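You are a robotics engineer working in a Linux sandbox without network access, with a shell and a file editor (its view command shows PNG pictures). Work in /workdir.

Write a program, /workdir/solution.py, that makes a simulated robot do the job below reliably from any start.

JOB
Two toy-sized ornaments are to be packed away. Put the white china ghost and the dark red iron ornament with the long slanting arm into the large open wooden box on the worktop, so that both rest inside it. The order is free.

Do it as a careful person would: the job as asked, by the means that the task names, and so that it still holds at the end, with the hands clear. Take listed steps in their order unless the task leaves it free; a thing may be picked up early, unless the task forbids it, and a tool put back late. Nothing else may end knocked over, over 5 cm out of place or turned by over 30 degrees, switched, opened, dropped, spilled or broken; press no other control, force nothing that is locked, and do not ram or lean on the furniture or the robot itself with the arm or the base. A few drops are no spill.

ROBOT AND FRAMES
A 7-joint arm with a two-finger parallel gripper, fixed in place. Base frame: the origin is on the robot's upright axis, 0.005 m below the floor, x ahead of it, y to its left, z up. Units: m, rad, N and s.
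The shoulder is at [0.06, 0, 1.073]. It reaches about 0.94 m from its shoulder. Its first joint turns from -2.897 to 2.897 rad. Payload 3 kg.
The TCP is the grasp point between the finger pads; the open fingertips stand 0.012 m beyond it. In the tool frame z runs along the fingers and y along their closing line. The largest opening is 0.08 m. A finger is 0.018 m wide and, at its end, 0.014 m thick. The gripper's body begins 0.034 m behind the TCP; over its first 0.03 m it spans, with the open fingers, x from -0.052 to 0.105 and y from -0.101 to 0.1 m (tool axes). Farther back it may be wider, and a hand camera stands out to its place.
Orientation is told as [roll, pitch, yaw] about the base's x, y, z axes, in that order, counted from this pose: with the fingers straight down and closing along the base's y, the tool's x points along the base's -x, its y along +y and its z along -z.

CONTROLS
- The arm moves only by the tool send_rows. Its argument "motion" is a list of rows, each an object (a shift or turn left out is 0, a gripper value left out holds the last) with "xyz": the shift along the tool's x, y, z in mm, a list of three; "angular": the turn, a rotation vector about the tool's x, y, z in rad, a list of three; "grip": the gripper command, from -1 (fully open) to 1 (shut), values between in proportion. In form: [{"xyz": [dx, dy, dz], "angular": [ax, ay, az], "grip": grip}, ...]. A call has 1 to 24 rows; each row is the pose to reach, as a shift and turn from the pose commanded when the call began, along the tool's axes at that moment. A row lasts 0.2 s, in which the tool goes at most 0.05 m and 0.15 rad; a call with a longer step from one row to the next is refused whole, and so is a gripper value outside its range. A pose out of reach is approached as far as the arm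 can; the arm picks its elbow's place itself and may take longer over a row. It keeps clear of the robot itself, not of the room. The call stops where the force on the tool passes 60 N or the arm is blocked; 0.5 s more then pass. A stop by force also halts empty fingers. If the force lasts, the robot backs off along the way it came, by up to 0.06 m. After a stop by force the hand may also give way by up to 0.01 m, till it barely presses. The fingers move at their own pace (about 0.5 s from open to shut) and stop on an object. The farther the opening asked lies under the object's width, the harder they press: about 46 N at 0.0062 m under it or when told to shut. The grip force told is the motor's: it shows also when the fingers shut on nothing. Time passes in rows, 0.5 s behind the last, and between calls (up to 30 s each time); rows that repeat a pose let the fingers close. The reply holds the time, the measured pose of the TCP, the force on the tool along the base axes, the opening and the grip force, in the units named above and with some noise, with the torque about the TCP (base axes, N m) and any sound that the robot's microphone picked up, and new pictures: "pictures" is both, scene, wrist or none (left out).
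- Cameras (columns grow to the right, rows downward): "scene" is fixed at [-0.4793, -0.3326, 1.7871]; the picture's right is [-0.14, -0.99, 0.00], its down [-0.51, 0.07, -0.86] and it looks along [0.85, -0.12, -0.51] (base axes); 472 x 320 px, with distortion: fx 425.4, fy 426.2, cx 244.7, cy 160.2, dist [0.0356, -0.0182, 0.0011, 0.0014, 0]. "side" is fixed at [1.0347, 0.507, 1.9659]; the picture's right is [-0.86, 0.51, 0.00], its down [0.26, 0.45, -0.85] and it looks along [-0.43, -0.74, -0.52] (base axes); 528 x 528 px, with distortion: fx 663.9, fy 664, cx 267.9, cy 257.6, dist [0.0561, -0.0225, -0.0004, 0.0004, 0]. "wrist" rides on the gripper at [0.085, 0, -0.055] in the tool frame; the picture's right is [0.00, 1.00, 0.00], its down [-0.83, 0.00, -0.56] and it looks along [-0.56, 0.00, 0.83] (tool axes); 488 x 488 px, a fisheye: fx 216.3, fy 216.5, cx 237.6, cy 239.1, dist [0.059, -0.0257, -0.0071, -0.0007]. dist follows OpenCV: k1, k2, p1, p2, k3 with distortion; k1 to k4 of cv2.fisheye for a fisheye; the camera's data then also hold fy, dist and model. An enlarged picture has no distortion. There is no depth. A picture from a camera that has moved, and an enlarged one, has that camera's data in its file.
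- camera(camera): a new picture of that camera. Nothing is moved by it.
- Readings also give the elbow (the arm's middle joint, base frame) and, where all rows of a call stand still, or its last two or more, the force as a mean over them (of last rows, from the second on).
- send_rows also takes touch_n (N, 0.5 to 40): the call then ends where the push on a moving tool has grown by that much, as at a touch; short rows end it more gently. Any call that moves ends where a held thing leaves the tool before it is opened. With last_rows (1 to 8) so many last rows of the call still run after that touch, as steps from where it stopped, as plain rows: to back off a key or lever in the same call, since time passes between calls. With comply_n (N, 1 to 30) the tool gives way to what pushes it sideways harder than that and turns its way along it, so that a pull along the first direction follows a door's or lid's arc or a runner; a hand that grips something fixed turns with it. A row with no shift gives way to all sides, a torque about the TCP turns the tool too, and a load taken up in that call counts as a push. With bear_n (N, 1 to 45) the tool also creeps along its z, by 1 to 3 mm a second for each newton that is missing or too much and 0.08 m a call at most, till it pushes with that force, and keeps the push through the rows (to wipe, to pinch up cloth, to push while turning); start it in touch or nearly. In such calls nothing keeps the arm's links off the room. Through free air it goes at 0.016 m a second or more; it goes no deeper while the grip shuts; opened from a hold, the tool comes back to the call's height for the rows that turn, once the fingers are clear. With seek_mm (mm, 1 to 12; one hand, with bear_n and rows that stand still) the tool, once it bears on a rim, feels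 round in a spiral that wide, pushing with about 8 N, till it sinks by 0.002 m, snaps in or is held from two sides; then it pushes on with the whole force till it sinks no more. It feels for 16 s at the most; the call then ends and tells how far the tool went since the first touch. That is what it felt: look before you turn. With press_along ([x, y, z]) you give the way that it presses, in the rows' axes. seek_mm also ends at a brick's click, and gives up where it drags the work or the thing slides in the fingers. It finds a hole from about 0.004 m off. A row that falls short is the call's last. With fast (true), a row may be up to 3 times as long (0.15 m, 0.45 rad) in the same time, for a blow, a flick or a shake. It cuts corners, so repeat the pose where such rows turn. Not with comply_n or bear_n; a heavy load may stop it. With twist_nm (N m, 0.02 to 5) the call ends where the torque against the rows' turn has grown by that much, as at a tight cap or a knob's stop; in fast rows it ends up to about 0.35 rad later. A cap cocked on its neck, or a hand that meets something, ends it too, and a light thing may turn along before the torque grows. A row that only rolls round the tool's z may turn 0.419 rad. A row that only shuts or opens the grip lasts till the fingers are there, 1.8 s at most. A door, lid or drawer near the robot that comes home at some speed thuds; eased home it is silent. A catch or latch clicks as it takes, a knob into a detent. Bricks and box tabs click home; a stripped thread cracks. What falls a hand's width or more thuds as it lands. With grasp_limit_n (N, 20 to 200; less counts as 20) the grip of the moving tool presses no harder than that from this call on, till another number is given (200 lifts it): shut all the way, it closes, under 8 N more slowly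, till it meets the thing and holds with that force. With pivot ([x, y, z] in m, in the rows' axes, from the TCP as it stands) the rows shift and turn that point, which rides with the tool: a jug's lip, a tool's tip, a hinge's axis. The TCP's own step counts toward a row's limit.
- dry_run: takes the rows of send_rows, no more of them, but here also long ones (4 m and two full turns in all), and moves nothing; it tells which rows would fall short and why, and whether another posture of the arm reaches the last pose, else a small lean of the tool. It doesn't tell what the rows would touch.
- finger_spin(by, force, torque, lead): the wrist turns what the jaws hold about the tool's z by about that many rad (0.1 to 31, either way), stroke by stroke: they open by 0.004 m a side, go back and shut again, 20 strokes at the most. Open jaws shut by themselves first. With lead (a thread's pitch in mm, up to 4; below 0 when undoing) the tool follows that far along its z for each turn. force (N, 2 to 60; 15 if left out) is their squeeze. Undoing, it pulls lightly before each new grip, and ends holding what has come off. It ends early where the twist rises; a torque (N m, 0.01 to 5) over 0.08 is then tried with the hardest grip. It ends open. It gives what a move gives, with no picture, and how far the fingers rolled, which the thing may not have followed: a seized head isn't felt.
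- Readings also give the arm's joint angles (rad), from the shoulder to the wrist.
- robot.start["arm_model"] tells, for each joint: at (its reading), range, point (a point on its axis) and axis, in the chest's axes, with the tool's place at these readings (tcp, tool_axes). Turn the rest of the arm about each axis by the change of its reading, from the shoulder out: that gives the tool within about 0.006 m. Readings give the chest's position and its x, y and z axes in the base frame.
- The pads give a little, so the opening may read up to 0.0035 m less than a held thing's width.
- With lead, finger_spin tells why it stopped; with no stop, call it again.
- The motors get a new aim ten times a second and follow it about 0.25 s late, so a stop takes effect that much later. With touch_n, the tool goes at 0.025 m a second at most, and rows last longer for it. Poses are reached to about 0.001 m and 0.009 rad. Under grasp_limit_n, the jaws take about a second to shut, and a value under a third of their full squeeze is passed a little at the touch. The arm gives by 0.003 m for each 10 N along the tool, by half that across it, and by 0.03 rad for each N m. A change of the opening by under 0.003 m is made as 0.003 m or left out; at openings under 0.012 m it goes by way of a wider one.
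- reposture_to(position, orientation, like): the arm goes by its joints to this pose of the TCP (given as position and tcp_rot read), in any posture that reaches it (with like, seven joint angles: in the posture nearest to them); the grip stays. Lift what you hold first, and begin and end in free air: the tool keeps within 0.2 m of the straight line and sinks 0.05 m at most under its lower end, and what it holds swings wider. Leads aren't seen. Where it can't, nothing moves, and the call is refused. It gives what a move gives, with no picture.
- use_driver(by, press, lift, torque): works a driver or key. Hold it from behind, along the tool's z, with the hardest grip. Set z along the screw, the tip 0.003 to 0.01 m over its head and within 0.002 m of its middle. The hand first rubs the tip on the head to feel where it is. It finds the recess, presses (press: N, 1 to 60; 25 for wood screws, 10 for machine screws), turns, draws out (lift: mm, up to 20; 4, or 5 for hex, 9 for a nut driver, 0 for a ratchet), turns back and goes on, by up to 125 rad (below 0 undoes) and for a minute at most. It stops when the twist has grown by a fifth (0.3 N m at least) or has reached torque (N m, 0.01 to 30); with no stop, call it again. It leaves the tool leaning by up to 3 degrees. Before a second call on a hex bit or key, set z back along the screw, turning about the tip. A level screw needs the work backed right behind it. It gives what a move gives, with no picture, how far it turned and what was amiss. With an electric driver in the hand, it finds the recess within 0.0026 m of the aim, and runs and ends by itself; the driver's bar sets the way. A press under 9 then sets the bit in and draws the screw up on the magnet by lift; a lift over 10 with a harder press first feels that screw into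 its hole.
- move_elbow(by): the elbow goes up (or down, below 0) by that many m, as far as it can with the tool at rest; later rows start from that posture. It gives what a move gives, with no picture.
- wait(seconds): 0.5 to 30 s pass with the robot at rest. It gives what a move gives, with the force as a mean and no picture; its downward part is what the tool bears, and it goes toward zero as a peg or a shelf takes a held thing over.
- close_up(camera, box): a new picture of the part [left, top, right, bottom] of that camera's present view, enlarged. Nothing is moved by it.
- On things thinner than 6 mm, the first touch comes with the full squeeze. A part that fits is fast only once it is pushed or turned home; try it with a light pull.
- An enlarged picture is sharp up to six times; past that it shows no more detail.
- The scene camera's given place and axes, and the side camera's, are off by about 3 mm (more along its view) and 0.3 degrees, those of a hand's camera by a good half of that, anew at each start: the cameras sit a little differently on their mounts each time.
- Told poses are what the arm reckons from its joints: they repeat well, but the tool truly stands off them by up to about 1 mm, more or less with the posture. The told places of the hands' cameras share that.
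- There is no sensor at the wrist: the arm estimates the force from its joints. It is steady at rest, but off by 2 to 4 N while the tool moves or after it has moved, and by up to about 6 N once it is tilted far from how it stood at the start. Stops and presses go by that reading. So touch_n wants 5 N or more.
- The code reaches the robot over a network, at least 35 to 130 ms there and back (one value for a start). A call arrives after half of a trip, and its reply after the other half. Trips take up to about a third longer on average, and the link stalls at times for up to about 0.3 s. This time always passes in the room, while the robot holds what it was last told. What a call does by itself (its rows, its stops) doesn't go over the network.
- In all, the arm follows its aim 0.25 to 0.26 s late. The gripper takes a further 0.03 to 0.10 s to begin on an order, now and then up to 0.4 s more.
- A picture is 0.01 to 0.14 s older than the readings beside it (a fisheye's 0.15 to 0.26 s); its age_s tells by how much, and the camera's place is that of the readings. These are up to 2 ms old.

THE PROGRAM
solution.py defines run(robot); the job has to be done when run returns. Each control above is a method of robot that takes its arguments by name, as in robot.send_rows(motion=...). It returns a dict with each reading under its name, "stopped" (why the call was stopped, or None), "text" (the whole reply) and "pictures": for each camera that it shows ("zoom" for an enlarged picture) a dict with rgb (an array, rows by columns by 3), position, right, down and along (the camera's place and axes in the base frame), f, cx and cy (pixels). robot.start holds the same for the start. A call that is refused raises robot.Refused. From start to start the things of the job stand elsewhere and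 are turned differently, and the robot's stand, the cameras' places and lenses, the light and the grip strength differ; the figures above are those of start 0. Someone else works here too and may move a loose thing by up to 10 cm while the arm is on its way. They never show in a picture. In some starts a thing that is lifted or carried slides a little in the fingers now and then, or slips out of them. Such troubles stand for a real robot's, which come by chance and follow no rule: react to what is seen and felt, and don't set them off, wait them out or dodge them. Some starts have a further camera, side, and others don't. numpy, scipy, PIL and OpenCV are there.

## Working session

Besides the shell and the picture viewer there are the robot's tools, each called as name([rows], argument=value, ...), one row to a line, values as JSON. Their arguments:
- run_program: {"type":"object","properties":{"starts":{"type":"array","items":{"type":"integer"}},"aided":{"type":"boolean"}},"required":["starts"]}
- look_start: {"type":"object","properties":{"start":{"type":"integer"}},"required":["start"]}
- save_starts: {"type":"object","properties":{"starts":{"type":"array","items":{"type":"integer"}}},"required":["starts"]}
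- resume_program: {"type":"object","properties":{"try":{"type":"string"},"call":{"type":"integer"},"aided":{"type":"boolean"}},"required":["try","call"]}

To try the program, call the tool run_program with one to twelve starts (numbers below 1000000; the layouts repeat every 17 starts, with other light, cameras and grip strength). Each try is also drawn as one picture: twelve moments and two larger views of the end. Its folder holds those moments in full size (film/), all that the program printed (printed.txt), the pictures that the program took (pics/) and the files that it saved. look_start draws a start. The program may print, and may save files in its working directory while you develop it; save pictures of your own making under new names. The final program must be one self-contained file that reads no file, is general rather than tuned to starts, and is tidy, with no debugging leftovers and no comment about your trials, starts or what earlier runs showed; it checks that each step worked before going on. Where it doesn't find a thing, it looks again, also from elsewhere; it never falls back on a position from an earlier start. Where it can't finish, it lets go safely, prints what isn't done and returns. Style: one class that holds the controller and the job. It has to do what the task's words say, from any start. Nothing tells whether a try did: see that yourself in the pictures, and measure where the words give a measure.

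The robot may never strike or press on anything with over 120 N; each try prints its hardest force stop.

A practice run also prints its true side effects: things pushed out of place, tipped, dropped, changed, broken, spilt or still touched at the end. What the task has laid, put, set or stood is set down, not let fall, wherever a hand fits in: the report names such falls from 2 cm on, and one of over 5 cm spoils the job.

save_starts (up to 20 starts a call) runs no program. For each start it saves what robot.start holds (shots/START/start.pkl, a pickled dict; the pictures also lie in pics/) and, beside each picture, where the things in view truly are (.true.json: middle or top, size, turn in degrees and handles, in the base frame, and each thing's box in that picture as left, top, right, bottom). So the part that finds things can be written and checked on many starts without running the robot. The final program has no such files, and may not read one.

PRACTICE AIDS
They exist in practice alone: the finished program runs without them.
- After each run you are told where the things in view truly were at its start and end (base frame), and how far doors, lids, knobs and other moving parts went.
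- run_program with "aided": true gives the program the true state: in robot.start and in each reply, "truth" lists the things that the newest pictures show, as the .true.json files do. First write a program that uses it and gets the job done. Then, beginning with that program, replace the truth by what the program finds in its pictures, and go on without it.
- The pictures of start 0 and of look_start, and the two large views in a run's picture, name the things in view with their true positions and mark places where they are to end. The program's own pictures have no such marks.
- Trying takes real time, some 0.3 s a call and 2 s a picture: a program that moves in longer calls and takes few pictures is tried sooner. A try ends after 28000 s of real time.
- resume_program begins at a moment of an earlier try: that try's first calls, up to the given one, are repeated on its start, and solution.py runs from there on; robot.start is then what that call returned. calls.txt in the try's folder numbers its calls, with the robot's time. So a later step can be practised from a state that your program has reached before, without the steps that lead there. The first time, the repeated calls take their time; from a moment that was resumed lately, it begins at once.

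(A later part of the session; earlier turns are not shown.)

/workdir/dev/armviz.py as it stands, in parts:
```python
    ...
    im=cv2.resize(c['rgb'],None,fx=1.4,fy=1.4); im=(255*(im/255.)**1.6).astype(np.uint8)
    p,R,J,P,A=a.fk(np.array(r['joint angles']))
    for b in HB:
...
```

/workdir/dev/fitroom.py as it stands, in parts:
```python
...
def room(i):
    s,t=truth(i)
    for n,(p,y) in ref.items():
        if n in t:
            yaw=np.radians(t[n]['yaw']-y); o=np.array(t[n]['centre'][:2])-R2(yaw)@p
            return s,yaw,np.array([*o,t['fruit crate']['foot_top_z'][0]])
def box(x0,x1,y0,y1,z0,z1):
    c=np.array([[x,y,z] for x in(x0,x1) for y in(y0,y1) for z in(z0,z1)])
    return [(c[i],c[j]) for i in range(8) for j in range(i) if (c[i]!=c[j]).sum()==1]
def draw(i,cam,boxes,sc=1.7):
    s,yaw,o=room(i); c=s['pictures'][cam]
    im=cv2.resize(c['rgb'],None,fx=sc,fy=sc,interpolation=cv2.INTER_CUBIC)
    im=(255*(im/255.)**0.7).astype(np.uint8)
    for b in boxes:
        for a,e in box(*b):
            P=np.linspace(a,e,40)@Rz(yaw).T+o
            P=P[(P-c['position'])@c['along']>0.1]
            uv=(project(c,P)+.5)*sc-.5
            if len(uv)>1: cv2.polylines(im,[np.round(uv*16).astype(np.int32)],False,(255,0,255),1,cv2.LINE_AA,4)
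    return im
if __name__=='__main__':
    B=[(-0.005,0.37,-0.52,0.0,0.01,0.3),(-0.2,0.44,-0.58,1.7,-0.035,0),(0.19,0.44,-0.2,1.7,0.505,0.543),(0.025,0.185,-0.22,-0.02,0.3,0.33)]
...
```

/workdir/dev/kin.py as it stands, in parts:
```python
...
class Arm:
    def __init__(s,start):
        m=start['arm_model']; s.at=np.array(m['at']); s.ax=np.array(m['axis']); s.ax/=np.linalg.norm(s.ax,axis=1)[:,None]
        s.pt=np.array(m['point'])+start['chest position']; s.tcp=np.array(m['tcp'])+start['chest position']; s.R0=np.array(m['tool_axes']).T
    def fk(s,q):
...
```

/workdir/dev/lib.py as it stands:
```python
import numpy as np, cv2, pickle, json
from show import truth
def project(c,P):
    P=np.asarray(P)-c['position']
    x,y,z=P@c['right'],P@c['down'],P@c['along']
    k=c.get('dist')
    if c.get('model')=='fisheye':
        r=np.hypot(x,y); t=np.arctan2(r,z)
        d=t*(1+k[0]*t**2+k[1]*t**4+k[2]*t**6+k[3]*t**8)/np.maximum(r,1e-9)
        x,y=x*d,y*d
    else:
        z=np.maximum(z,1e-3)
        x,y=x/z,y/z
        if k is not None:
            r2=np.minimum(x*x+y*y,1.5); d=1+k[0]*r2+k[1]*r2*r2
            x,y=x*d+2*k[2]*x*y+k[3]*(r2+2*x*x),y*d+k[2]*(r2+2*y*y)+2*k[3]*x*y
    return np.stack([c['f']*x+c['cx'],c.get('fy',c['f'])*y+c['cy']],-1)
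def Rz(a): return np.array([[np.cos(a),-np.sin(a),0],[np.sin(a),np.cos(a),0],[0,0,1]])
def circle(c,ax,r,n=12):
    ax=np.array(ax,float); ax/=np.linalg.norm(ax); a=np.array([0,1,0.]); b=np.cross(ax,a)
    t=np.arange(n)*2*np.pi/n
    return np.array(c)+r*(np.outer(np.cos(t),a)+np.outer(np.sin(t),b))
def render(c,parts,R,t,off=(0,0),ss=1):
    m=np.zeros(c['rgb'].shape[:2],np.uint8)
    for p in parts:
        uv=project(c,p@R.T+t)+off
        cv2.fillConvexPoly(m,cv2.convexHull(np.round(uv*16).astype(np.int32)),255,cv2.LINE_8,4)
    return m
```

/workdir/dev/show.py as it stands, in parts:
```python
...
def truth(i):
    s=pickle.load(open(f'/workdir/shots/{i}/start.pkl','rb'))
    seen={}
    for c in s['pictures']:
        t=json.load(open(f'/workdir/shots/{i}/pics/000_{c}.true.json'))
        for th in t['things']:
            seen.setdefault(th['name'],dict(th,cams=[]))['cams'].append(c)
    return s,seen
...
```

View /workdir/viz/a.png

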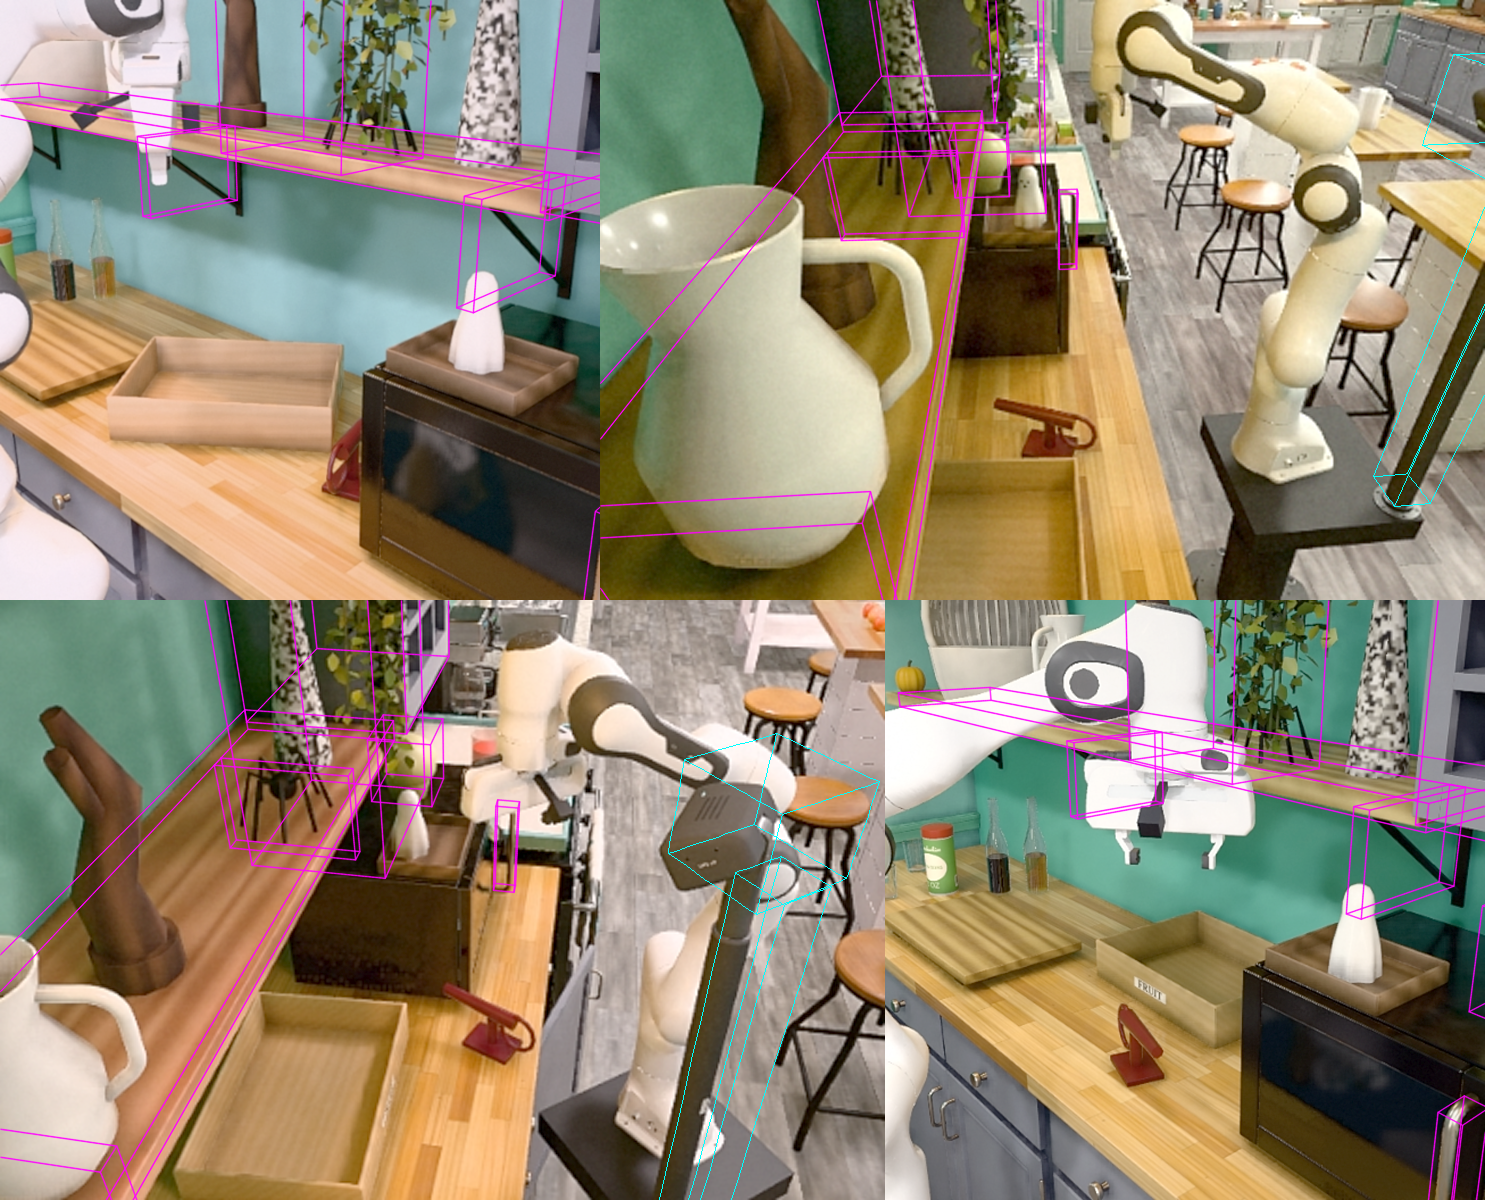

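```bash
cd /workdir/dev; cat > p1.py <<'E'
"""Pack the china ghost and the iron ornament into the open wooden box.

Shape models of the furniture, the box and the two ornaments are fitted to the
pictures. Grasps, set-downs and the ways between them are then chosen with a
sphere model of the arm, and every step is checked by sight or by feel.
"""
import itertools

import cv2
import numpy as np
from scipy.spatial.transform import Rotation


class Packer:
    """Perception, planning, arm control and the job. Poses are 4x4 matrices in the base frame."""

    # Blocks are (x0, x1, y0, y1, z0, z1). The kitchen's frame lies on the worktop at the
    # microwave's front left corner, with x towards the wall; its pose is found in the pictures.
    WORKTOP = (-0.155, 0.47, -0.565, 1.7, -0.04, 0.0)
    MICROWAVE = (0.0, 0.38, -0.515, 0.0, 0.0, 0.3)
    SHELF = (0.175, 0.47, -0.16, 1.7, 0.505, 0.545)
    TRAY = (0.025, 0.185, -0.22, -0.02, 0.3, 0.33)
    TRAY_WALL = 0.006
    KEEP_OUT = (
        (-1.5, 0.47, -1.5, 2.0, -1.0, 0.0),        # all under the worktop's level
        (0.47, 1.0, -1.5, 2.0, -1.0, 2.0),         # wall
        (0.175, 0.47, -0.16, 1.7, 0.545, 1.5),     # what stands on the shelf
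        (0.15, 0.47, -1.5, -0.16, 0.52, 1.5),      # wine rack
        (0.07, 0.2, 0.12, 0.36, 0.56, 1.5),        # hanging plant
        (0.23, 0.47, -0.08, -0.04, 0.42, 0.505),   # shelf brackets
        (0.35, 0.47, -0.08, -0.04, 0.31, 0.42),
        (0.23, 0.47, 0.78, 0.83, 0.42, 0.505),
        (0.35, 0.47, 0.78, 0.83, 0.31, 0.42),
        (-0.05, 0.0, -0.4, -0.35, 0.04, 0.27),     # microwave's handle
        (0.13, 0.265, -0.415, -0.28, 0.3, 0.445),  # skull
        (-0.155, 0.47, 0.85, 1.7, 0.0, 0.03),      # cutting board
    )
    STAND = (
        (-0.03, 0.15, -0.09, 0.09, 0.0, 1.13),     # the arm's foot and shoulder
        (-0.22, -0.14, 0.11, 0.2, 0.0, 1.5),       # mast
        (-0.21, -0.04, 0.07, 0.24, 1.47, 1.63),    # mast head
    )
    BOX = (-0.21, 0.21, -0.15, 0.15, 0.0, 0.09)
    BOX_WALL = 0.01

    FINGERS_DOWN = np.diag([-1.0, 1.0, -1.0])
    MAX_OPENING = 0.08

    def __init__(self, robot):
        self.robot = robot
        self.state = robot.start
        self.random = np.random.default_rng(0)
        self.kitchen = None
        self.box = None

    # ------------------------------------------------------------------ geometry

    @staticmethod
    def pose(position=(0.0, 0.0, 0.0), turn=np.eye(3)):
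        position, turn = np.asarray(position, float), np.asarray(turn, float)
        poses = np.zeros(np.broadcast_shapes(position.shape[:-1], turn.shape[:-2]) + (4, 4))
        poses[..., :3, :3], poses[..., :3, 3], poses[..., 3, 3] = turn, position, 1.0
        return poses

    @staticmethod
    def turn(vectors):
        vectors = np.asarray(vectors, float)
        return Rotation.from_rotvec(vectors.reshape(-1, 3)).as_matrix().reshape(vectors.shape + (3,))

    @classmethod
    def level_pose(cls, values):
        """Poses from rows of (x, y, z, yaw)."""
        values = np.asarray(values, float)
        return cls.pose(values[..., :3], cls.turn(values[..., 3:] * [0, 0, 1]))

    @staticmethod
    def carry(poses, points):
        """Points given in the frames of these poses, in the frame that holds the poses."""
        return np.asarray(points) @ np.swapaxes(poses[..., :3, :3], -1, -2) + poses[..., None, :3, 3]

    @staticmethod
    def unit(vectors):
        return vectors / (np.linalg.norm(vectors, axis=-1, keepdims=True) + 1e-12)

    @staticmethod
    def grid(*axes):
        return np.stack(np.meshgrid(*axes, indexing="ij"), -1).reshape(-1, len(axes)).astype(float)

    @staticmethod
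    def hollow(block, wall):
        """The floor and the four walls of an open box."""
        x0, x1, y0, y1, z0, z1 = block
        return [(x0, x1, y0, y1, z0, z0 + wall),
                (x0, x0 + wall, y0, y1, z0, z1), (x1 - wall, x1, y0, y1, z0, z1),
                (x0, x1, y0, y0 + wall, z0, z1), (x0, x1, y1 - wall, y1, z0, z1)]

    @classmethod
    def edges(cls, block, spacing):
        """Points along the edges of a block, each followed by its edge's direction."""
        rows = []
        for a, b in itertools.combinations(cls.grid(block[0:2], block[2:4], block[4:6]), 2):
            if np.count_nonzero(a != b) == 1:
                count = max(2, round(np.linalg.norm(b - a) / spacing))
                rows += [np.r_[a + (b - a) * (i + 0.5) / count, cls.unit(b - a)] for i in range(count)]
        return np.array(rows)

    @classmethod
    def climb(cls, score, values, steps, halvings):
        """Pattern search for the values with the highest score; score takes rows of values."""
        values, steps = np.array(values, float), np.array(steps, float)
        pattern = cls.grid(*[(0, -1, 1) if step else (0,) for step in steps])
        for _ in range(8 * halvings):
            trials = values + pattern * steps
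            scores = score(trials)
            best = int(np.argmax(scores))
            values = trials[best]
            if best == 0:
                steps, halvings = steps / 2, halvings - 1
                if not halvings:
                    break
        return values, scores[best]

    @classmethod
    def hidden(cls, eye, points, solids, slack=0.008):
        """Whether the line of sight from the eye to each point passes through a solid."""
        blocked = np.zeros(np.broadcast_shapes(np.shape(eye), points.shape)[:-1], bool)
        for frame, blocks in solids:
            start = (eye - frame[:3, 3]) @ frame[:3, :3]
            ray = (points - eye) @ frame[:3, :3] + 1e-9
            reach = 1 - slack / np.linalg.norm(ray, axis=-1)
            for block in np.asarray(blocks):
                low, high = (block[0:6:2] - start) / ray, (block[1:6:2] - start) / ray
                enter, leave = np.minimum(low, high).max(-1), np.maximum(low, high).min(-1)
                blocked |= (enter < leave) & (leave > 0) & (enter < reach)
        return blocked

    def furniture(self):
        return [self.WORKTOP, self.MICROWAVE, self.SHELF] + self.hollow(self.TRAY, self.TRAY_WALL)

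    def tool(self):
        turn = Rotation.from_euler("xyz", self.state["tcp_rot"]).as_matrix() @ self.FINGERS_DOWN
        return self.pose(self.state["position"], turn)

    # ------------------------------------------------------------------ pictures

    @staticmethod
    def project(view, points):
        offset = points - view["position"]
        x, y, z = offset @ view["right"], offset @ view["down"], offset @ view["along"]
        k = view.get("dist", np.zeros(5))
        if view.get("model") == "fisheye":
            radius = np.hypot(x, y) + 1e-9
            angle = np.minimum(np.arctan2(radius, z), 1.5)
            a2 = angle * angle
            scale = angle * (1 + a2 * (k[0] + a2 * (k[1] + a2 * (k[2] + a2 * k[3])))) / radius
            x, y = x * scale, y * scale
        else:
            x, y = x / np.maximum(z, 1e-3), y / np.maximum(z, 1e-3)
            r2 = np.minimum(x * x + y * y, 2.0)
            scale = 1 + r2 * (k[0] + r2 * k[1])
            x, y = (x * scale + 2 * k[2] * x * y + k[3] * (r2 + 2 * x * x),
                    y * scale + 2 * k[3] * x * y + k[2] * (r2 + 2 * y * y))
        return np.stack([view["f"] * x + view["cx"], view.get("fy", view["f"]) * y + view["cy"]], -1)

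    @staticmethod
    def sample(layer, pixels):
        """The layer's values at these pixels, zero outside of the picture."""
        flat = pixels.reshape(-1, 2).astype(np.float32)
        rows = np.resize(flat, (len(flat) // 1024 + 1, 1024, 2))
        values = cv2.remap(layer, np.clip(rows, -9, 9999), None, cv2.INTER_LINEAR)
        return values.reshape((-1,) + layer.shape[2:])[:len(flat)].reshape(pixels.shape[:-1] + layer.shape[2:])

    def fisheye_rays(self, view):
        height, width = view["rgb"].shape[:2]
        row, column = np.mgrid[:height, :width]
        x, y = (column - view["cx"]) / view["f"], (row - view["cy"]) / view["fy"]
        radius = np.hypot(x, y) + 1e-9
        angles, k = np.linspace(0, 1.3, 200), view["dist"]
        angle = np.interp(radius, angles * np.polyval(np.r_[k[::-1], 1], angles ** 2), angles)
        local = np.stack([x * np.sin(angle) / radius, y * np.sin(angle) / radius, np.cos(angle)], -1)
        return local @ np.array([view["right"], view["down"], view["along"]]), radius

    def prepare(self, picture):
        """A picture with the mask of its usable pixels and its layers of edge and colour evidence."""
        view = dict(picture)
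        colour = cv2.GaussianBlur(view["rgb"].astype(np.float32), (0, 0), 0.8)
        usable = np.ones(colour.shape[:2], bool)
        if view.get("model") == "fisheye":
            view["rays"], radius = self.fisheye_rays(view)
            gap = self.state["width"] / 2
            hand = [(-0.03, 0.024, -0.11, 0.11, -0.1, -0.033)]
            for side in (-1, 1):
                hand += [(-0.011, 0.011, *sorted((side * (gap - 0.002), side * (gap + 0.016))), -0.015, 0.014),
                         (-0.013, 0.013, *sorted((side * gap, side * (gap + 0.029))), -0.04, -0.009)]
            usable = (radius < 1.1) & ~self.hidden(view["position"], view["position"] + view["rays"],
                                                   [(self.tool(), hand)])
        view["usable"] = usable
        red, green, blue = np.moveaxis(colour, -1, 0)
        soft = lambda value, scale: np.clip(value / scale, -1, 1)
        view["wood"] = usable * np.minimum.reduce([soft(red - 1.4 * blue, 20), soft(red - 0.95 * green, 10),
                                                   soft(red - 80, 20)])
        view["wall"] = usable * soft(green - 1.15 * red - 5, 10)
        view["dark"] = usable * soft(85 - colour.max(-1), 25)

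        tone = np.log(colour + 20)
        dx, dy = cv2.Sobel(tone, cv2.CV_32F, 1, 0) / 8, cv2.Sobel(tone, cv2.CV_32F, 0, 1) / 8
        edge = np.stack([(dx * dx - dy * dy).sum(-1), (2 * dx * dy).sum(-1)], -1)
        energy = (dx * dx + dy * dy).sum(-1, keepdims=True)
        edge *= np.sqrt(energy) / (np.sqrt(energy) + 0.04) / (energy + 1e-9)
        edge *= cv2.erode(usable.astype(np.uint8), np.ones((5, 5), np.uint8))[..., None]
        view["edges"] = [cv2.GaussianBlur(edge, (0, 0), sigma) * sigma ** 0.5 for sigma in (0.7, 2.5)]
        return view

    def edge_support(self, view, poses, wire, coarse):
        """For each pose and each point of a wire model: how well the picture has that edge there."""
        pixels = self.project(view, self.carry(poses, wire[:, :3]))
        along = self.unit(self.project(view, self.carry(poses, wire[:, :3] + 0.005 * wire[:, 3:])) - pixels)
        edge = self.sample(view["edges"][coarse], pixels)
        x, y = along[..., 0], along[..., 1]
        return edge[..., 0] * (y * y - x * x) - edge[..., 1] * 2 * x * y

    def in_sight(self, view, points, solids):
        usable = self.sample(view["usable"].astype(np.float32), self.project(view, points)) > 0.99
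        return usable & ~self.hidden(view["position"], points, solids)

    def fit_wire(self, views, frame, wire, blocks, others, lift):
        """Refine a level pose by the edges in sight; gives it with its mean edge support."""
        for coarse, step in ((1, 0.012), (0, 0.003)):
            solids = others + [(frame, blocks)]
            seen = [wire[self.in_sight(view, self.carry(frame, wire[:, :3]), solids)] for view in views]

            def score(values):
                poses = frame @ self.level_pose(values)
                return sum(self.edge_support(view, poses, part, coarse).sum(-1) for view, part in zip(views, seen))

            values, total = self.climb(score, np.zeros(4), (step, step, lift * step, 2 * step), 3)
            frame = frame @ self.level_pose(values)
        return frame, total / max(sum(map(len, seen)), len(wire) / 4)

    # ------------------------------------------------------------------ finding the kitchen and the box

    def guess_kitchen(self, views):
        """Likely poses of the kitchen, by where wood, wall and the black microwave show."""
        probes = [
            ("wood", 1.0, np.r_[self.grid(np.arange(-0.12, 0.45, 0.11), np.arange(0.05, 1.1, 0.15), 0),
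                                self.grid((-0.12, -0.05), np.arange(-0.5, 0, 0.1), 0)]),
            ("wood", -0.7, self.grid((-0.21, -0.28), np.arange(-0.5, 1.1, 0.1), 0)),
            ("wall", 0.7, self.grid(0.47, np.arange(0.1, 1.1, 0.12), (0.06, 0.25))),
            ("dark", 1.0, self.grid((0.04, 0.2, 0.34), np.arange(-0.46, 0, 0.14), (0.04, 0.25))),
        ]

        def score(values):
            poses = np.linalg.inv(self.level_pose(values))
            return sum(weight * self.sample(view[layer], self.project(view, self.carry(poses, points))).mean(-1)
                       for view in views for layer, weight, points in probes)

        stands = self.grid(np.arange(-0.85, -0.2, 0.07), np.arange(-0.6, 1.1, 0.07), -self.WORKTOP_HEIGHT,
                           np.radians(np.arange(0, 360, 8)))
        best = stands[np.argsort(-score(stands))[:4]]
        return [np.linalg.inv(self.level_pose(self.climb(score, values, (0.03, 0.03, 0, 0.06), 3)[0]))
                for values in best]

    def fit_kitchen(self, views, guesses):
        microwave = (*self.MICROWAVE[:4], 0.012, 0.297)
        wire = np.concatenate([self.edges(self.WORKTOP, 0.04), self.edges(self.SHELF, 0.06),
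                               self.edges(microwave, 0.015), self.edges(self.TRAY, 0.02)])
        wire = wire[(wire[:, 1] < 1.0) & (wire[:, 2] >= 0)]
        return max((self.fit_wire(views, guess, wire, self.furniture(), [], 0.5) for guess in guesses),
                   key=lambda fit: fit[1])

    def guess_box(self, views):
        """Likely poses of the box anywhere on the worktop, by the edges of its rim."""
        rim = self.edges(self.BOX, 0.035)
        rim = rim[rim[:, 2] == self.BOX[5]]
        places = self.grid(np.arange(-0.1, 0.36, 0.015), np.arange(0.12, 1.0, 0.015), 0,
                           np.radians(np.arange(0, 180, 5)))
        poses = self.kitchen @ self.level_pose(places)
        scores = sum(self.edge_support(view, poses, rim, 1).mean(-1) for view in views)
        guesses = []
        for _ in range(6):
            best = np.argmax(scores)
            guesses.append(poses[best])
            scores[(np.abs(places - places[best]) < (0.04, 0.04, 1, 0.2)).all(-1)] = -np.inf
        return guesses

    def fit_box(self, views, guesses):
        x0, x1, y0, y1, z0, z1 = self.BOX
        wall = self.BOX_WALL
        inner = self.edges((x0 + wall, x1 - wall, y0 + wall, y1 - wall, z0 + wall, z1), 0.015)
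        wire = np.r_[self.edges(self.BOX, 0.015), inner]
        others = [(self.kitchen, self.furniture())]
        return max((self.fit_wire(views, guess, wire, self.hollow(self.BOX, wall), others, 0) for guess in guesses),
                   key=lambda fit: fit[1])

    WORKTOP_HEIGHT = 0.91
E
cat > t1.py <<'E'
import sys,time,importlib
from fitroom import *
from p1 import Packer
class Rb: pass
np.set_printoptions(precision=1,suppress=True,linewidth=200)
for i in range(int(sys.argv[1]),int(sys.argv[2])):
    s,t=truth(i); r=Rb(); r.start=s; P=Packer(r); t0=time.time()
    views=[P.prepare(s['pictures'][c]) for c in sys.argv[3].split(',')]
    g=P.guess_kitchen(views); t1=time.time()
    K,q=P.fit_kitchen(views,g); P.kitchen=K; t2=time.time()
    c=t['fruit crate']; 
    e=''
    if room(i):
        _,yaw,o=room(i); e=np.r_[(K[:3,3]-o)*1000,np.degrees(np.arctan2(K[1,0],K[0,0])-yaw)],np.r_[(g[0][:3,3]-o)*1000]
    B,qb=P.fit_box(views,P.guess_box(views))
    eb=np.r_[(B[:3,3]-[*c['centre'][:2],c['foot_top_z'][0]])*1000,(np.degrees(np.arctan2(B[1,0],B[0,0]))-c['yaw']+90)%180-90]
    print(i,f'K {q:.2f}',*e,f'| B {qb:.2f}',eb,f'{t1-t0:.1f} {t2-t1:.1f} {time.time()-t2:.1f}',flush=True)
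E
export OMP_NUM_THREADS=1 OPENBLAS_NUM_THREADS=1; python3 t1.py 0 17 scene,wrist > o1.txt & python3 t1.py 17 34 scene,wrist,side > o2.txt; wait; cat o1.txt o2.txt
```

```text
0 K 0.56 | B 0.40 [-4.  -3.4 -6.9 -0.1] 0.5 0.2 1.1
1 K 0.51 [ 2.2 -4.4 -1.1 -0. ] [ 3.7 33.4  0. ] | B 0.47 [-1.6 -3.7 -1.1  0.3] 0.3 0.5 1.1
2 K 0.49 | B 0.44 [-3.3 -1.1  0.6 -0.6] 0.4 0.4 1.1
3 K 0.46 [ 4.1 -0.5 -7.3  0.6] [-11.7  12.5  -5. ] | B 0.47 [-2.5  2.8 -7.3  0.2] 0.3 0.3 1.1
4 K 0.52 | B 0.42 [-0.8  0.5 -2.9 -0.5] 0.4 0.3 1.2
5 K 0.51 [ 2.4  0.8 -1.1  0.3] [ 11.4 -15.2  -3. ] | B 0.50 [-2.6 -2.6 -1.1  0. ] 0.3 0.3 1.3
6 K 0.47 [ 9.7  2.9 -8.2 -0.4] [-17.8  17.5   9. ] | B 0.46 [-2.3  9.  -8.2  0.5] 0.5 0.4 1.2
7 K 0.52 [ 1.  -5.3  3.  -0.5] [-21.   18.2  -3. ] | B 0.43 [-0.4 -5.5  3.  -0.1] 0.4 0.3 1.3
8 K 0.49 [ 4.2 -5.9 -2.7  0.5] [-1.1 -9.1 -5. ] | B 0.46 [ 0.9 -0.5 -2.7 -0.2] 0.4 0.3 1.2
9 K 0.47 [-0.6 -2.6 -0.1 -0.4] [-24.9  17.1  -5. ] | B 0.45 [-1.9 -1.6 -0.1 -0.6] 0.6 0.4 1.2
10 K 0.52 [-3.3 -1.2 -0.2  0.3] [ -6.8 -46.2   5. ] | B 0.49 [-1.5 -2.5 -0.2 -0.7] 0.3 0.5 1.9
11 K 0.45 | B 0.39 [-0.9  1.3  1.5  0.1] 0.7 0.7 1.0
12 K 0.50 | B 0.46 [ 2.3  1.  -4.5  0. ] 0.4 0.3 1.1
13 K 0.47 [ 0.5 -3.5  0.6  0. ] [ 3.  30.4  7. ] | B 0.45 [-5.7 -1.1  0.6  0.5] 0.4 0.3 1.1
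14 K 0.47 [ 1.8 -0.2 -0.9 -0. ] [ 35.8 -51.    1. ] | B 0.50 [-0.9 -3.9 -0.9  0.6] 0.4 0.4 1.1
15 K 0.40 [ 7.   0.  -4.6 -0. ] [-55.7  53.2   4. ] | B 0.47 [ 1.4  1.8 -4.6  0.4] 0.4 0.4 1.1
16 K 0.56 [ 1.8 -2.2  0.4  0.3] [23.3 -4.8  0. ] | B 0.45 [-4.4 -4.3  0.4 -0.5] 0.3 0.3 1.0
17 K 0.45 | B 0.37 [ 1.9 -2.5  1.4 -0.1] 0.6 0.4 1.6
18 K 0.52 [ 6.2 -2.8  0.4 -0. ] [-4.5 53.1 -0. ] | B 0.47 [ 3.2 -0.9  0.4  0.2] 0.5 0.5 1.6
19 K 0.36 [ 1.7 -1.8  0.2  0.4] [-71.4  60.6   1. ] | B 0.44 [-2.   0.5  0.2 -0.4] 0.5 0.4 1.5
20 K 0.47 | B 0.43 [-2.8 -0.3 -1.3  0. ] 0.5 0.4 1.5
21 K 0.50 [ 2.1  4.   2.7 -0.1] [ 0.4 39.1 -1. ] | B 0.33 [ 5.2 -0.1  2.7 -0.6] 0.4 0.5 1.7
22 K 0.45 [ 6.8  3.7 -2.6  0.6] [-71.6   1.8  -3. ] | B 0.47 [ 2.   0.5 -2.6 -0.1] 0.7 0.4 1.7
23 K 0.44 [-2.1 -2.   2.2 -0.6] [-40.7  32.3   9. ] | B 0.46 [-0.7 -5.1  2.2  0.5] 0.5 0.4 1.7
24 K 0.47 | B 0.42 [-1.9 -0.1  0.   0.4] 0.5 0.3 2.1
25 K 0.51 | B 0.47 [-1.2  1.5 -4.6 -0.1] 0.5 0.7 1.9
26 K 0.49 [ 4.2 -4.5 -2.  -0.3] [-3.6 38.3 -5. ] | B 0.46 [ 0.8 -2.9 -2.  -0.3] 0.5 0.5 1.7
27 K 0.53 [ 0.5 -3.7 -0.2  0.4] [54.3 26.6  5. ] | B 0.49 [ 1.8 -0.4 -0.2 -0.4] 0.5 0.4 1.5
28 K 0.47 | B 0.43 [ 0.4 -0.6  3.4  0.3] 0.5 0.4 1.5
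29 K 0.46 [-1.7  0.3  0.  -0.4] [-26.6  31.5   9. ] | B 0.40 [2.3 4.  0.  0.4] 0.5 0.5 1.5
30 K 0.50 [-2.5 -3.6  1.   0.1] [28.2 -7.2  7. ] | B 0.43 [-4.6 -5.5  1.   0.4] 0.4 0.3 1.3
31 K 0.49 [ 4.5  4.5 -3.5 -0.1] [-33.    9.9   1. ] | B 0.40 [ 0.8  5.7 -3.5 -0.4] 0.5 0.4 1.3
32 K 0.43 [ 2.4  0.8 -0.1  0.1] [-43.   56.2   4. ] | B 0.44 [ 0.8 -2.7 -0.1 -0. ] 0.4 0.4 1.4
33 K 0.42 [-5.2 -2.   0.4  0.1] [14.8 48.8  0. ] | B 0.45 [-8.3 -3.9  0.4  0.3] 0.4 0.4 1.4
```

```bash
cd /workdir/dev; cat > p2.py <<'E'
    # ------------------------------------------------------------------ the ornaments

    @classmethod
    def tube(cls, start, end, first_radius, last_radius, sides=12):
        """Corners of a tapered tube whose axis lies in the x-z plane."""
        across = np.array([0.0, 1.0, 0.0])
        other = np.cross(cls.unit(np.subtract(end, start)), across)
        angles = np.arange(sides) * 2 * np.pi / sides
        ring = np.outer(np.cos(angles), across) + np.outer(np.sin(angles), other)
        return np.r_[start + first_radius * ring, end + last_radius * ring]

    @classmethod
    def iron_shape(cls):
        """Plate, post, slanting arm and ring. Handles are (middle, axis, width, cost)."""
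        tail, tip = np.array([-0.049, 0, 0.0825]), np.array([0.111, 0, 0.0935])
        arm = [(tail + (tip - tail) * t, 0.0148 - 0.005 * t) for t in np.linspace(0, 1, 9)]
        ring = [np.array([-0.0487 + 0.0417 * np.cos(a), 0, 0.0567 + 0.0417 * np.sin(a)])
                for a in np.linspace(0, 2 * np.pi, 13)]
        parts = [cls.grid((-0.049, 0, 0.049), (-0.035, 0, 0.035), (0, 0.007)),
                 cls.tube((0, 0, 0.005), (0, 0, 0.072), 0.011, 0.011)]
        parts += [cls.tube(a, b, ra, rb) for (a, ra), (b, rb) in zip(arm[:-1:2], arm[2::2])]
        parts += [cls.tube(a, b, 0.004, 0.004, 6) for a, b in zip(ring, ring[1:])]
        spheres = np.r_[[(*point, radius) for point, radius in arm], [(*point, 0.006) for point in ring[4:11]],
                        cls.grid(0, 0, (0.02, 0.04, 0.06), 0.012),
                        cls.grid((-0.044, 0, 0.044), (-0.03, 0, 0.03), 0.005, 0.007)]
        axis = cls.unit(tip - tail)
        handles = [((0.006, 0, 0.086), axis, 0.026, 0.0), ((0.024, 0, 0.0875), axis, 0.025, 1.5),
                   ((-0.014, 0, 0.085), axis, 0.027, 1.5), ((0.002, 0, 0.048), (0, 0, 1), 0.022, 2.0)]
        return dict(parts=parts, spheres=spheres, handles=handles, middle=np.array([0.005, 0, 0.05]),
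                    radius=0.125, round=False)

    @classmethod
    def ghost_shape(cls):
        """A round head on a flaring skirt. Handles are (middle, axis, width, cost)."""
        profile = [(0, 0.035), (0.04, 0.032), (0.07, 0.026), (0.088, 0.0212), (0.11, 0.0205),
                   (0.122, 0.015), (0.13, 0.004)]
        parts = [cls.tube((0, 0, a), (0, 0, b), ra, rb, 20) for (a, ra), (b, rb) in zip(profile, profile[1:])]
        hem = cls.tube((0, 0, 0.01), (0, 0, 0.02), 0.026, 0.026, 6)[:6]
        spheres = np.r_[[(0, 0, 0.033, 0.034), (0, 0, 0.06, 0.028), (0, 0, 0.085, 0.023), (0, 0, 0.109, 0.021)],
                        np.c_[hem, np.full(6, 0.01)]]
        handles = [((0, 0, 0.102), (0, 0, 1), 0.041, 0.0), ((0, 0, 0.088), (0, 0, 1), 0.043, 0.5),
                   ((0, 0, 0.065), (0, 0, 1), 0.054, 1.0)]
        return dict(parts=parts, spheres=spheres, handles=handles, middle=np.array([0, 0, 0.05]),
                    radius=0.09, round=True)

    @classmethod
    def resting_poses(cls, shape):
        """The ways a shape can rest on a level surface, upright first, with its middle over the origin."""
        corners = np.concatenate(shape["parts"]) - shape["middle"]
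        hull = ConvexHull(corners)
        downs = [np.array([0.0, 0.0, -1.0])]
        for facet, (*normal, offset) in sorted(zip(hull.simplices, hull.equations), key=lambda item: -item[1][3]):
            normal = np.array(normal)
            stable = np.linalg.lstsq(corners[facet].T, -offset * normal, rcond=None)[0].min() > -1e-6
            alike = [abs(normal[2] - down[2]) < 0.3 if shape["round"] else normal @ down > 0.95 for down in downs]
            if stable and -offset < 0.051 and not any(alike):
                downs.append(normal)
        turns = [Rotation.align_vectors([[0, 0, -1]], [down])[0].as_matrix() for down in downs]
        return np.array([cls.pose((0, 0, (corners @ down).max()) - turn @ shape["middle"], turn)
                         for down, turn in zip(downs, turns)])

    def middle(self, name, pose):
        return self.carry(pose, self.shapes[name]["middle"][None])[..., 0, :]

    def corners(self, name, pose):
        return self.carry(pose, np.concatenate(self.shapes[name]["parts"]))

    def support_height(self, points):
        """The height of the surface under each of these points."""
        heights = np.full(len(points), self.kitchen[2, 3])
        tops = [(self.kitchen, self.MICROWAVE, self.MICROWAVE[5]),
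                (self.kitchen, self.TRAY, self.TRAY[4] + self.TRAY_WALL), (self.box, self.BOX, self.BOX_WALL)]
        for frame, block, top in tops:
            x, y, _ = self.carry(np.linalg.inv(frame), points).T
            heights[(x > block[0]) & (x < block[1]) & (y > block[2]) & (y < block[3])] = frame[2, 3] + top
        return heights

    def screens(self, name=None):
        """The solids that can hide the named thing."""
        solids = [(self.kitchen, self.furniture()), (self.box, self.hollow(self.BOX, self.BOX_WALL))]
        for other, pose in self.things.items():
            if other != name and pose is not None:
                spheres = self.shapes[other]["spheres"]
                solids.append((pose, np.repeat(spheres[:, :3], 2, 1) + 0.9 * spheres[:, 3:] * ([-1, 1] * 3)))
        return solids

    def silhouette(self, view, name, pose, window):
        parts = self.shapes[name]["parts"]
        pixels = self.project(view, self.corners(name, pose)) - (window[1].start, window[0].start)
        pixels = np.round(16 * pixels).astype(np.int32)
        mask = np.zeros(view["usable"][window].shape, np.uint8)
        first = 0
        for part in parts:
            cv2.fillConvexPoly(mask, cv2.convexHull(pixels[first:first + len(part)]), 1, cv2.LINE_8, 4)
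            first += len(part)
        return mask

    def surroundings(self, view, name, pose):
        """The picture's window round a thing, and which of its pixels nothing else hides."""
        eye, corners = view["position"], self.corners(name, pose)
        distance = np.linalg.norm(self.middle(name, pose) - eye)
        pixels, border = self.project(view, corners), 6 + 0.025 * view["f"] / distance
        size = view["usable"].shape[::-1]
        left, top = np.clip(pixels.min(0) - border, 0, np.subtract(size, 4)).astype(int)
        right, bottom = np.clip(pixels.max(0) + border, (left + 4, top + 4), size).astype(int)
        window = slice(top, bottom), slice(left, right)
        rays = view["rays"][window][::2, ::2]
        to_ground = max(eye[2] - corners[:, 2].min() - 0.004, 0.01) / np.maximum(-rays[..., 2], 1e-6)
        ends = eye + rays * np.minimum(distance - 0.015, to_ground)[..., None]
        covered = self.hidden(eye, ends, self.screens(name), 0.0).astype(np.uint8)
        covered = cv2.resize(cv2.dilate(covered, np.ones((2, 2), np.uint8)), (right - left, bottom - top))
        return window, view["usable"][window] & (covered == 0)

    def match(self, view, name, pose):
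        """How well the thing at this pose matches the picture (0 to 1), and how much of it is in sight."""
        window, clear = self.surroundings(view, name, pose)
        mask = self.silhouette(view, name, pose, window)
        reach = 3 + int(0.008 * view["f"] / np.linalg.norm(self.middle(name, pose) - view["position"]))
        near = cv2.dilate(mask, np.ones((2 * reach + 1,) * 2, np.uint8)) > 0
        shown, expected = clear & near & (view[name][window] > 0), clear & (mask > 0)
        in_sight = self.in_sight(view, self.carry(pose, self.shapes[name]["spheres"][:, :3]), self.screens(name))
        return (shown & expected).sum() / max((shown | expected).sum(), 60), in_sight.mean()

    def fit_thing(self, views, name, pose, steps, halvings, axes=np.eye(3)):
        """Refine a pose by shifts along these axes and turns about them; a step of zero holds that freedom."""
        evidence = []
        for view in views:
            window, clear = self.surroundings(view, name, pose)
            area = np.sum((self.middle(name, pose) - view["position"]) ** 2)
            evidence.append((view, window, area * clear * view[name][window]))
        middle = self.middle(name, pose)

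        def moved(values):
            return self.pose(middle + axes @ values[:3], self.turn(axes @ values[3:])) @ self.pose(-middle) @ pose

        def score(trials):
            return np.array([sum(np.vdot(layer, self.silhouette(view, name, moved(values), window))
                                 for view, window, layer in evidence) for values in trials])

        return moved(self.climb(score, np.zeros(6), steps, halvings)[0])

    def fit_resting(self, views, name, pose, step, halvings):
        """Refine the place and heading of a thing that rests on the surface under it."""
        drop = self.support_height(self.middle(name, pose)[None])[0] - self.corners(name, pose)[:, 2].min()
        spin = 0 if self.shapes[name]["round"] and pose[2, 2] > 0.9 else 12 * step
        return self.fit_thing(views, name, self.pose((0, 0, drop)) @ pose, (step, step, 0, 0, 0, spin), halvings)

    def search(self, view, name):
        """The best resting pose of the thing anywhere on the worktop, the microwave or in the box."""
        shape = self.shapes[name]
        places = self.carry(self.kitchen, self.grid(np.arange(-0.15, 0.46, 0.012), np.arange(-0.56, 1.2, 0.012), 0))
        places[:, 2] = self.support_height(places)
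        middles = places + (0, 0, 0.04)
        rays = self.unit(middles - view["position"])
        across = self.unit(np.cross(rays, (0.01, 0, 1)))
        angles = np.linspace(0, 2 * np.pi, 12, endpoint=False)[:, None, None]
        halo = middles + shape["radius"] * (np.cos(angles) * across + np.sin(angles) * np.cross(rays, across))
        colour = np.maximum(view[name], 0).astype(np.float32)
        around = self.sample(colour, self.project(view, halo)).mean(0)
        promise = self.sample(cv2.GaussianBlur(colour, (0, 0), 4), self.project(view, middles)) - around
        promise -= self.hidden(view["position"], middles + (0, 0, 0.03), self.screens(name))
        keep = np.argsort(-promise)[:250]
        keep = keep[promise[keep] > 0.1]
        if not len(keep):
            return None, 0.0
        fits = []
        for rest in shape["rests"]:
            index, yaw = self.grid(keep, np.radians(np.arange(0, 360, 12))).T
            index = index.astype(int)
            poses = self.level_pose(np.c_[places[index], yaw]) @ rest
            scores = self.sample(colour, self.project(view, self.carry(poses, shape["spheres"][:, :3]))).mean(-1)
            scores -= around[index]
            for _ in range(3):
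                best = np.argmax(scores)
                pose = self.fit_resting([view], name, poses[best], 0.008, 2)
                quality, in_sight = self.match(view, name, pose)
                fits.append((pose, quality * min(1.0, in_sight / self.ENOUGH_IN_SIGHT)))
                close = np.linalg.norm(places[index] - places[index[best]], axis=1) < 0.04
                scores[close & (shape["round"] | (np.cos(yaw - yaw[best]) > 0.7))] = -np.inf
        return max(fits, key=lambda fit: fit[1])

    # ------------------------------------------------------------------ the arm's model

    def build_arm(self, model, chest):
        """Joint axes and link offsets with every joint at zero."""
        axes, points = self.unit(np.array(model["axis"])), np.array(model["point"] + [model["tcp"]]) + chest
        tool = np.array(model["tool_axes"]).T
        for joint, angle in enumerate(model["at"]):
            back = self.turn(-angle * axes[joint])
            points[joint + 1:] = points[joint] + (points[joint + 1:] - points[joint]) @ back.T
            axes[joint + 1:], tool = axes[joint + 1:] @ back.T, back @ tool
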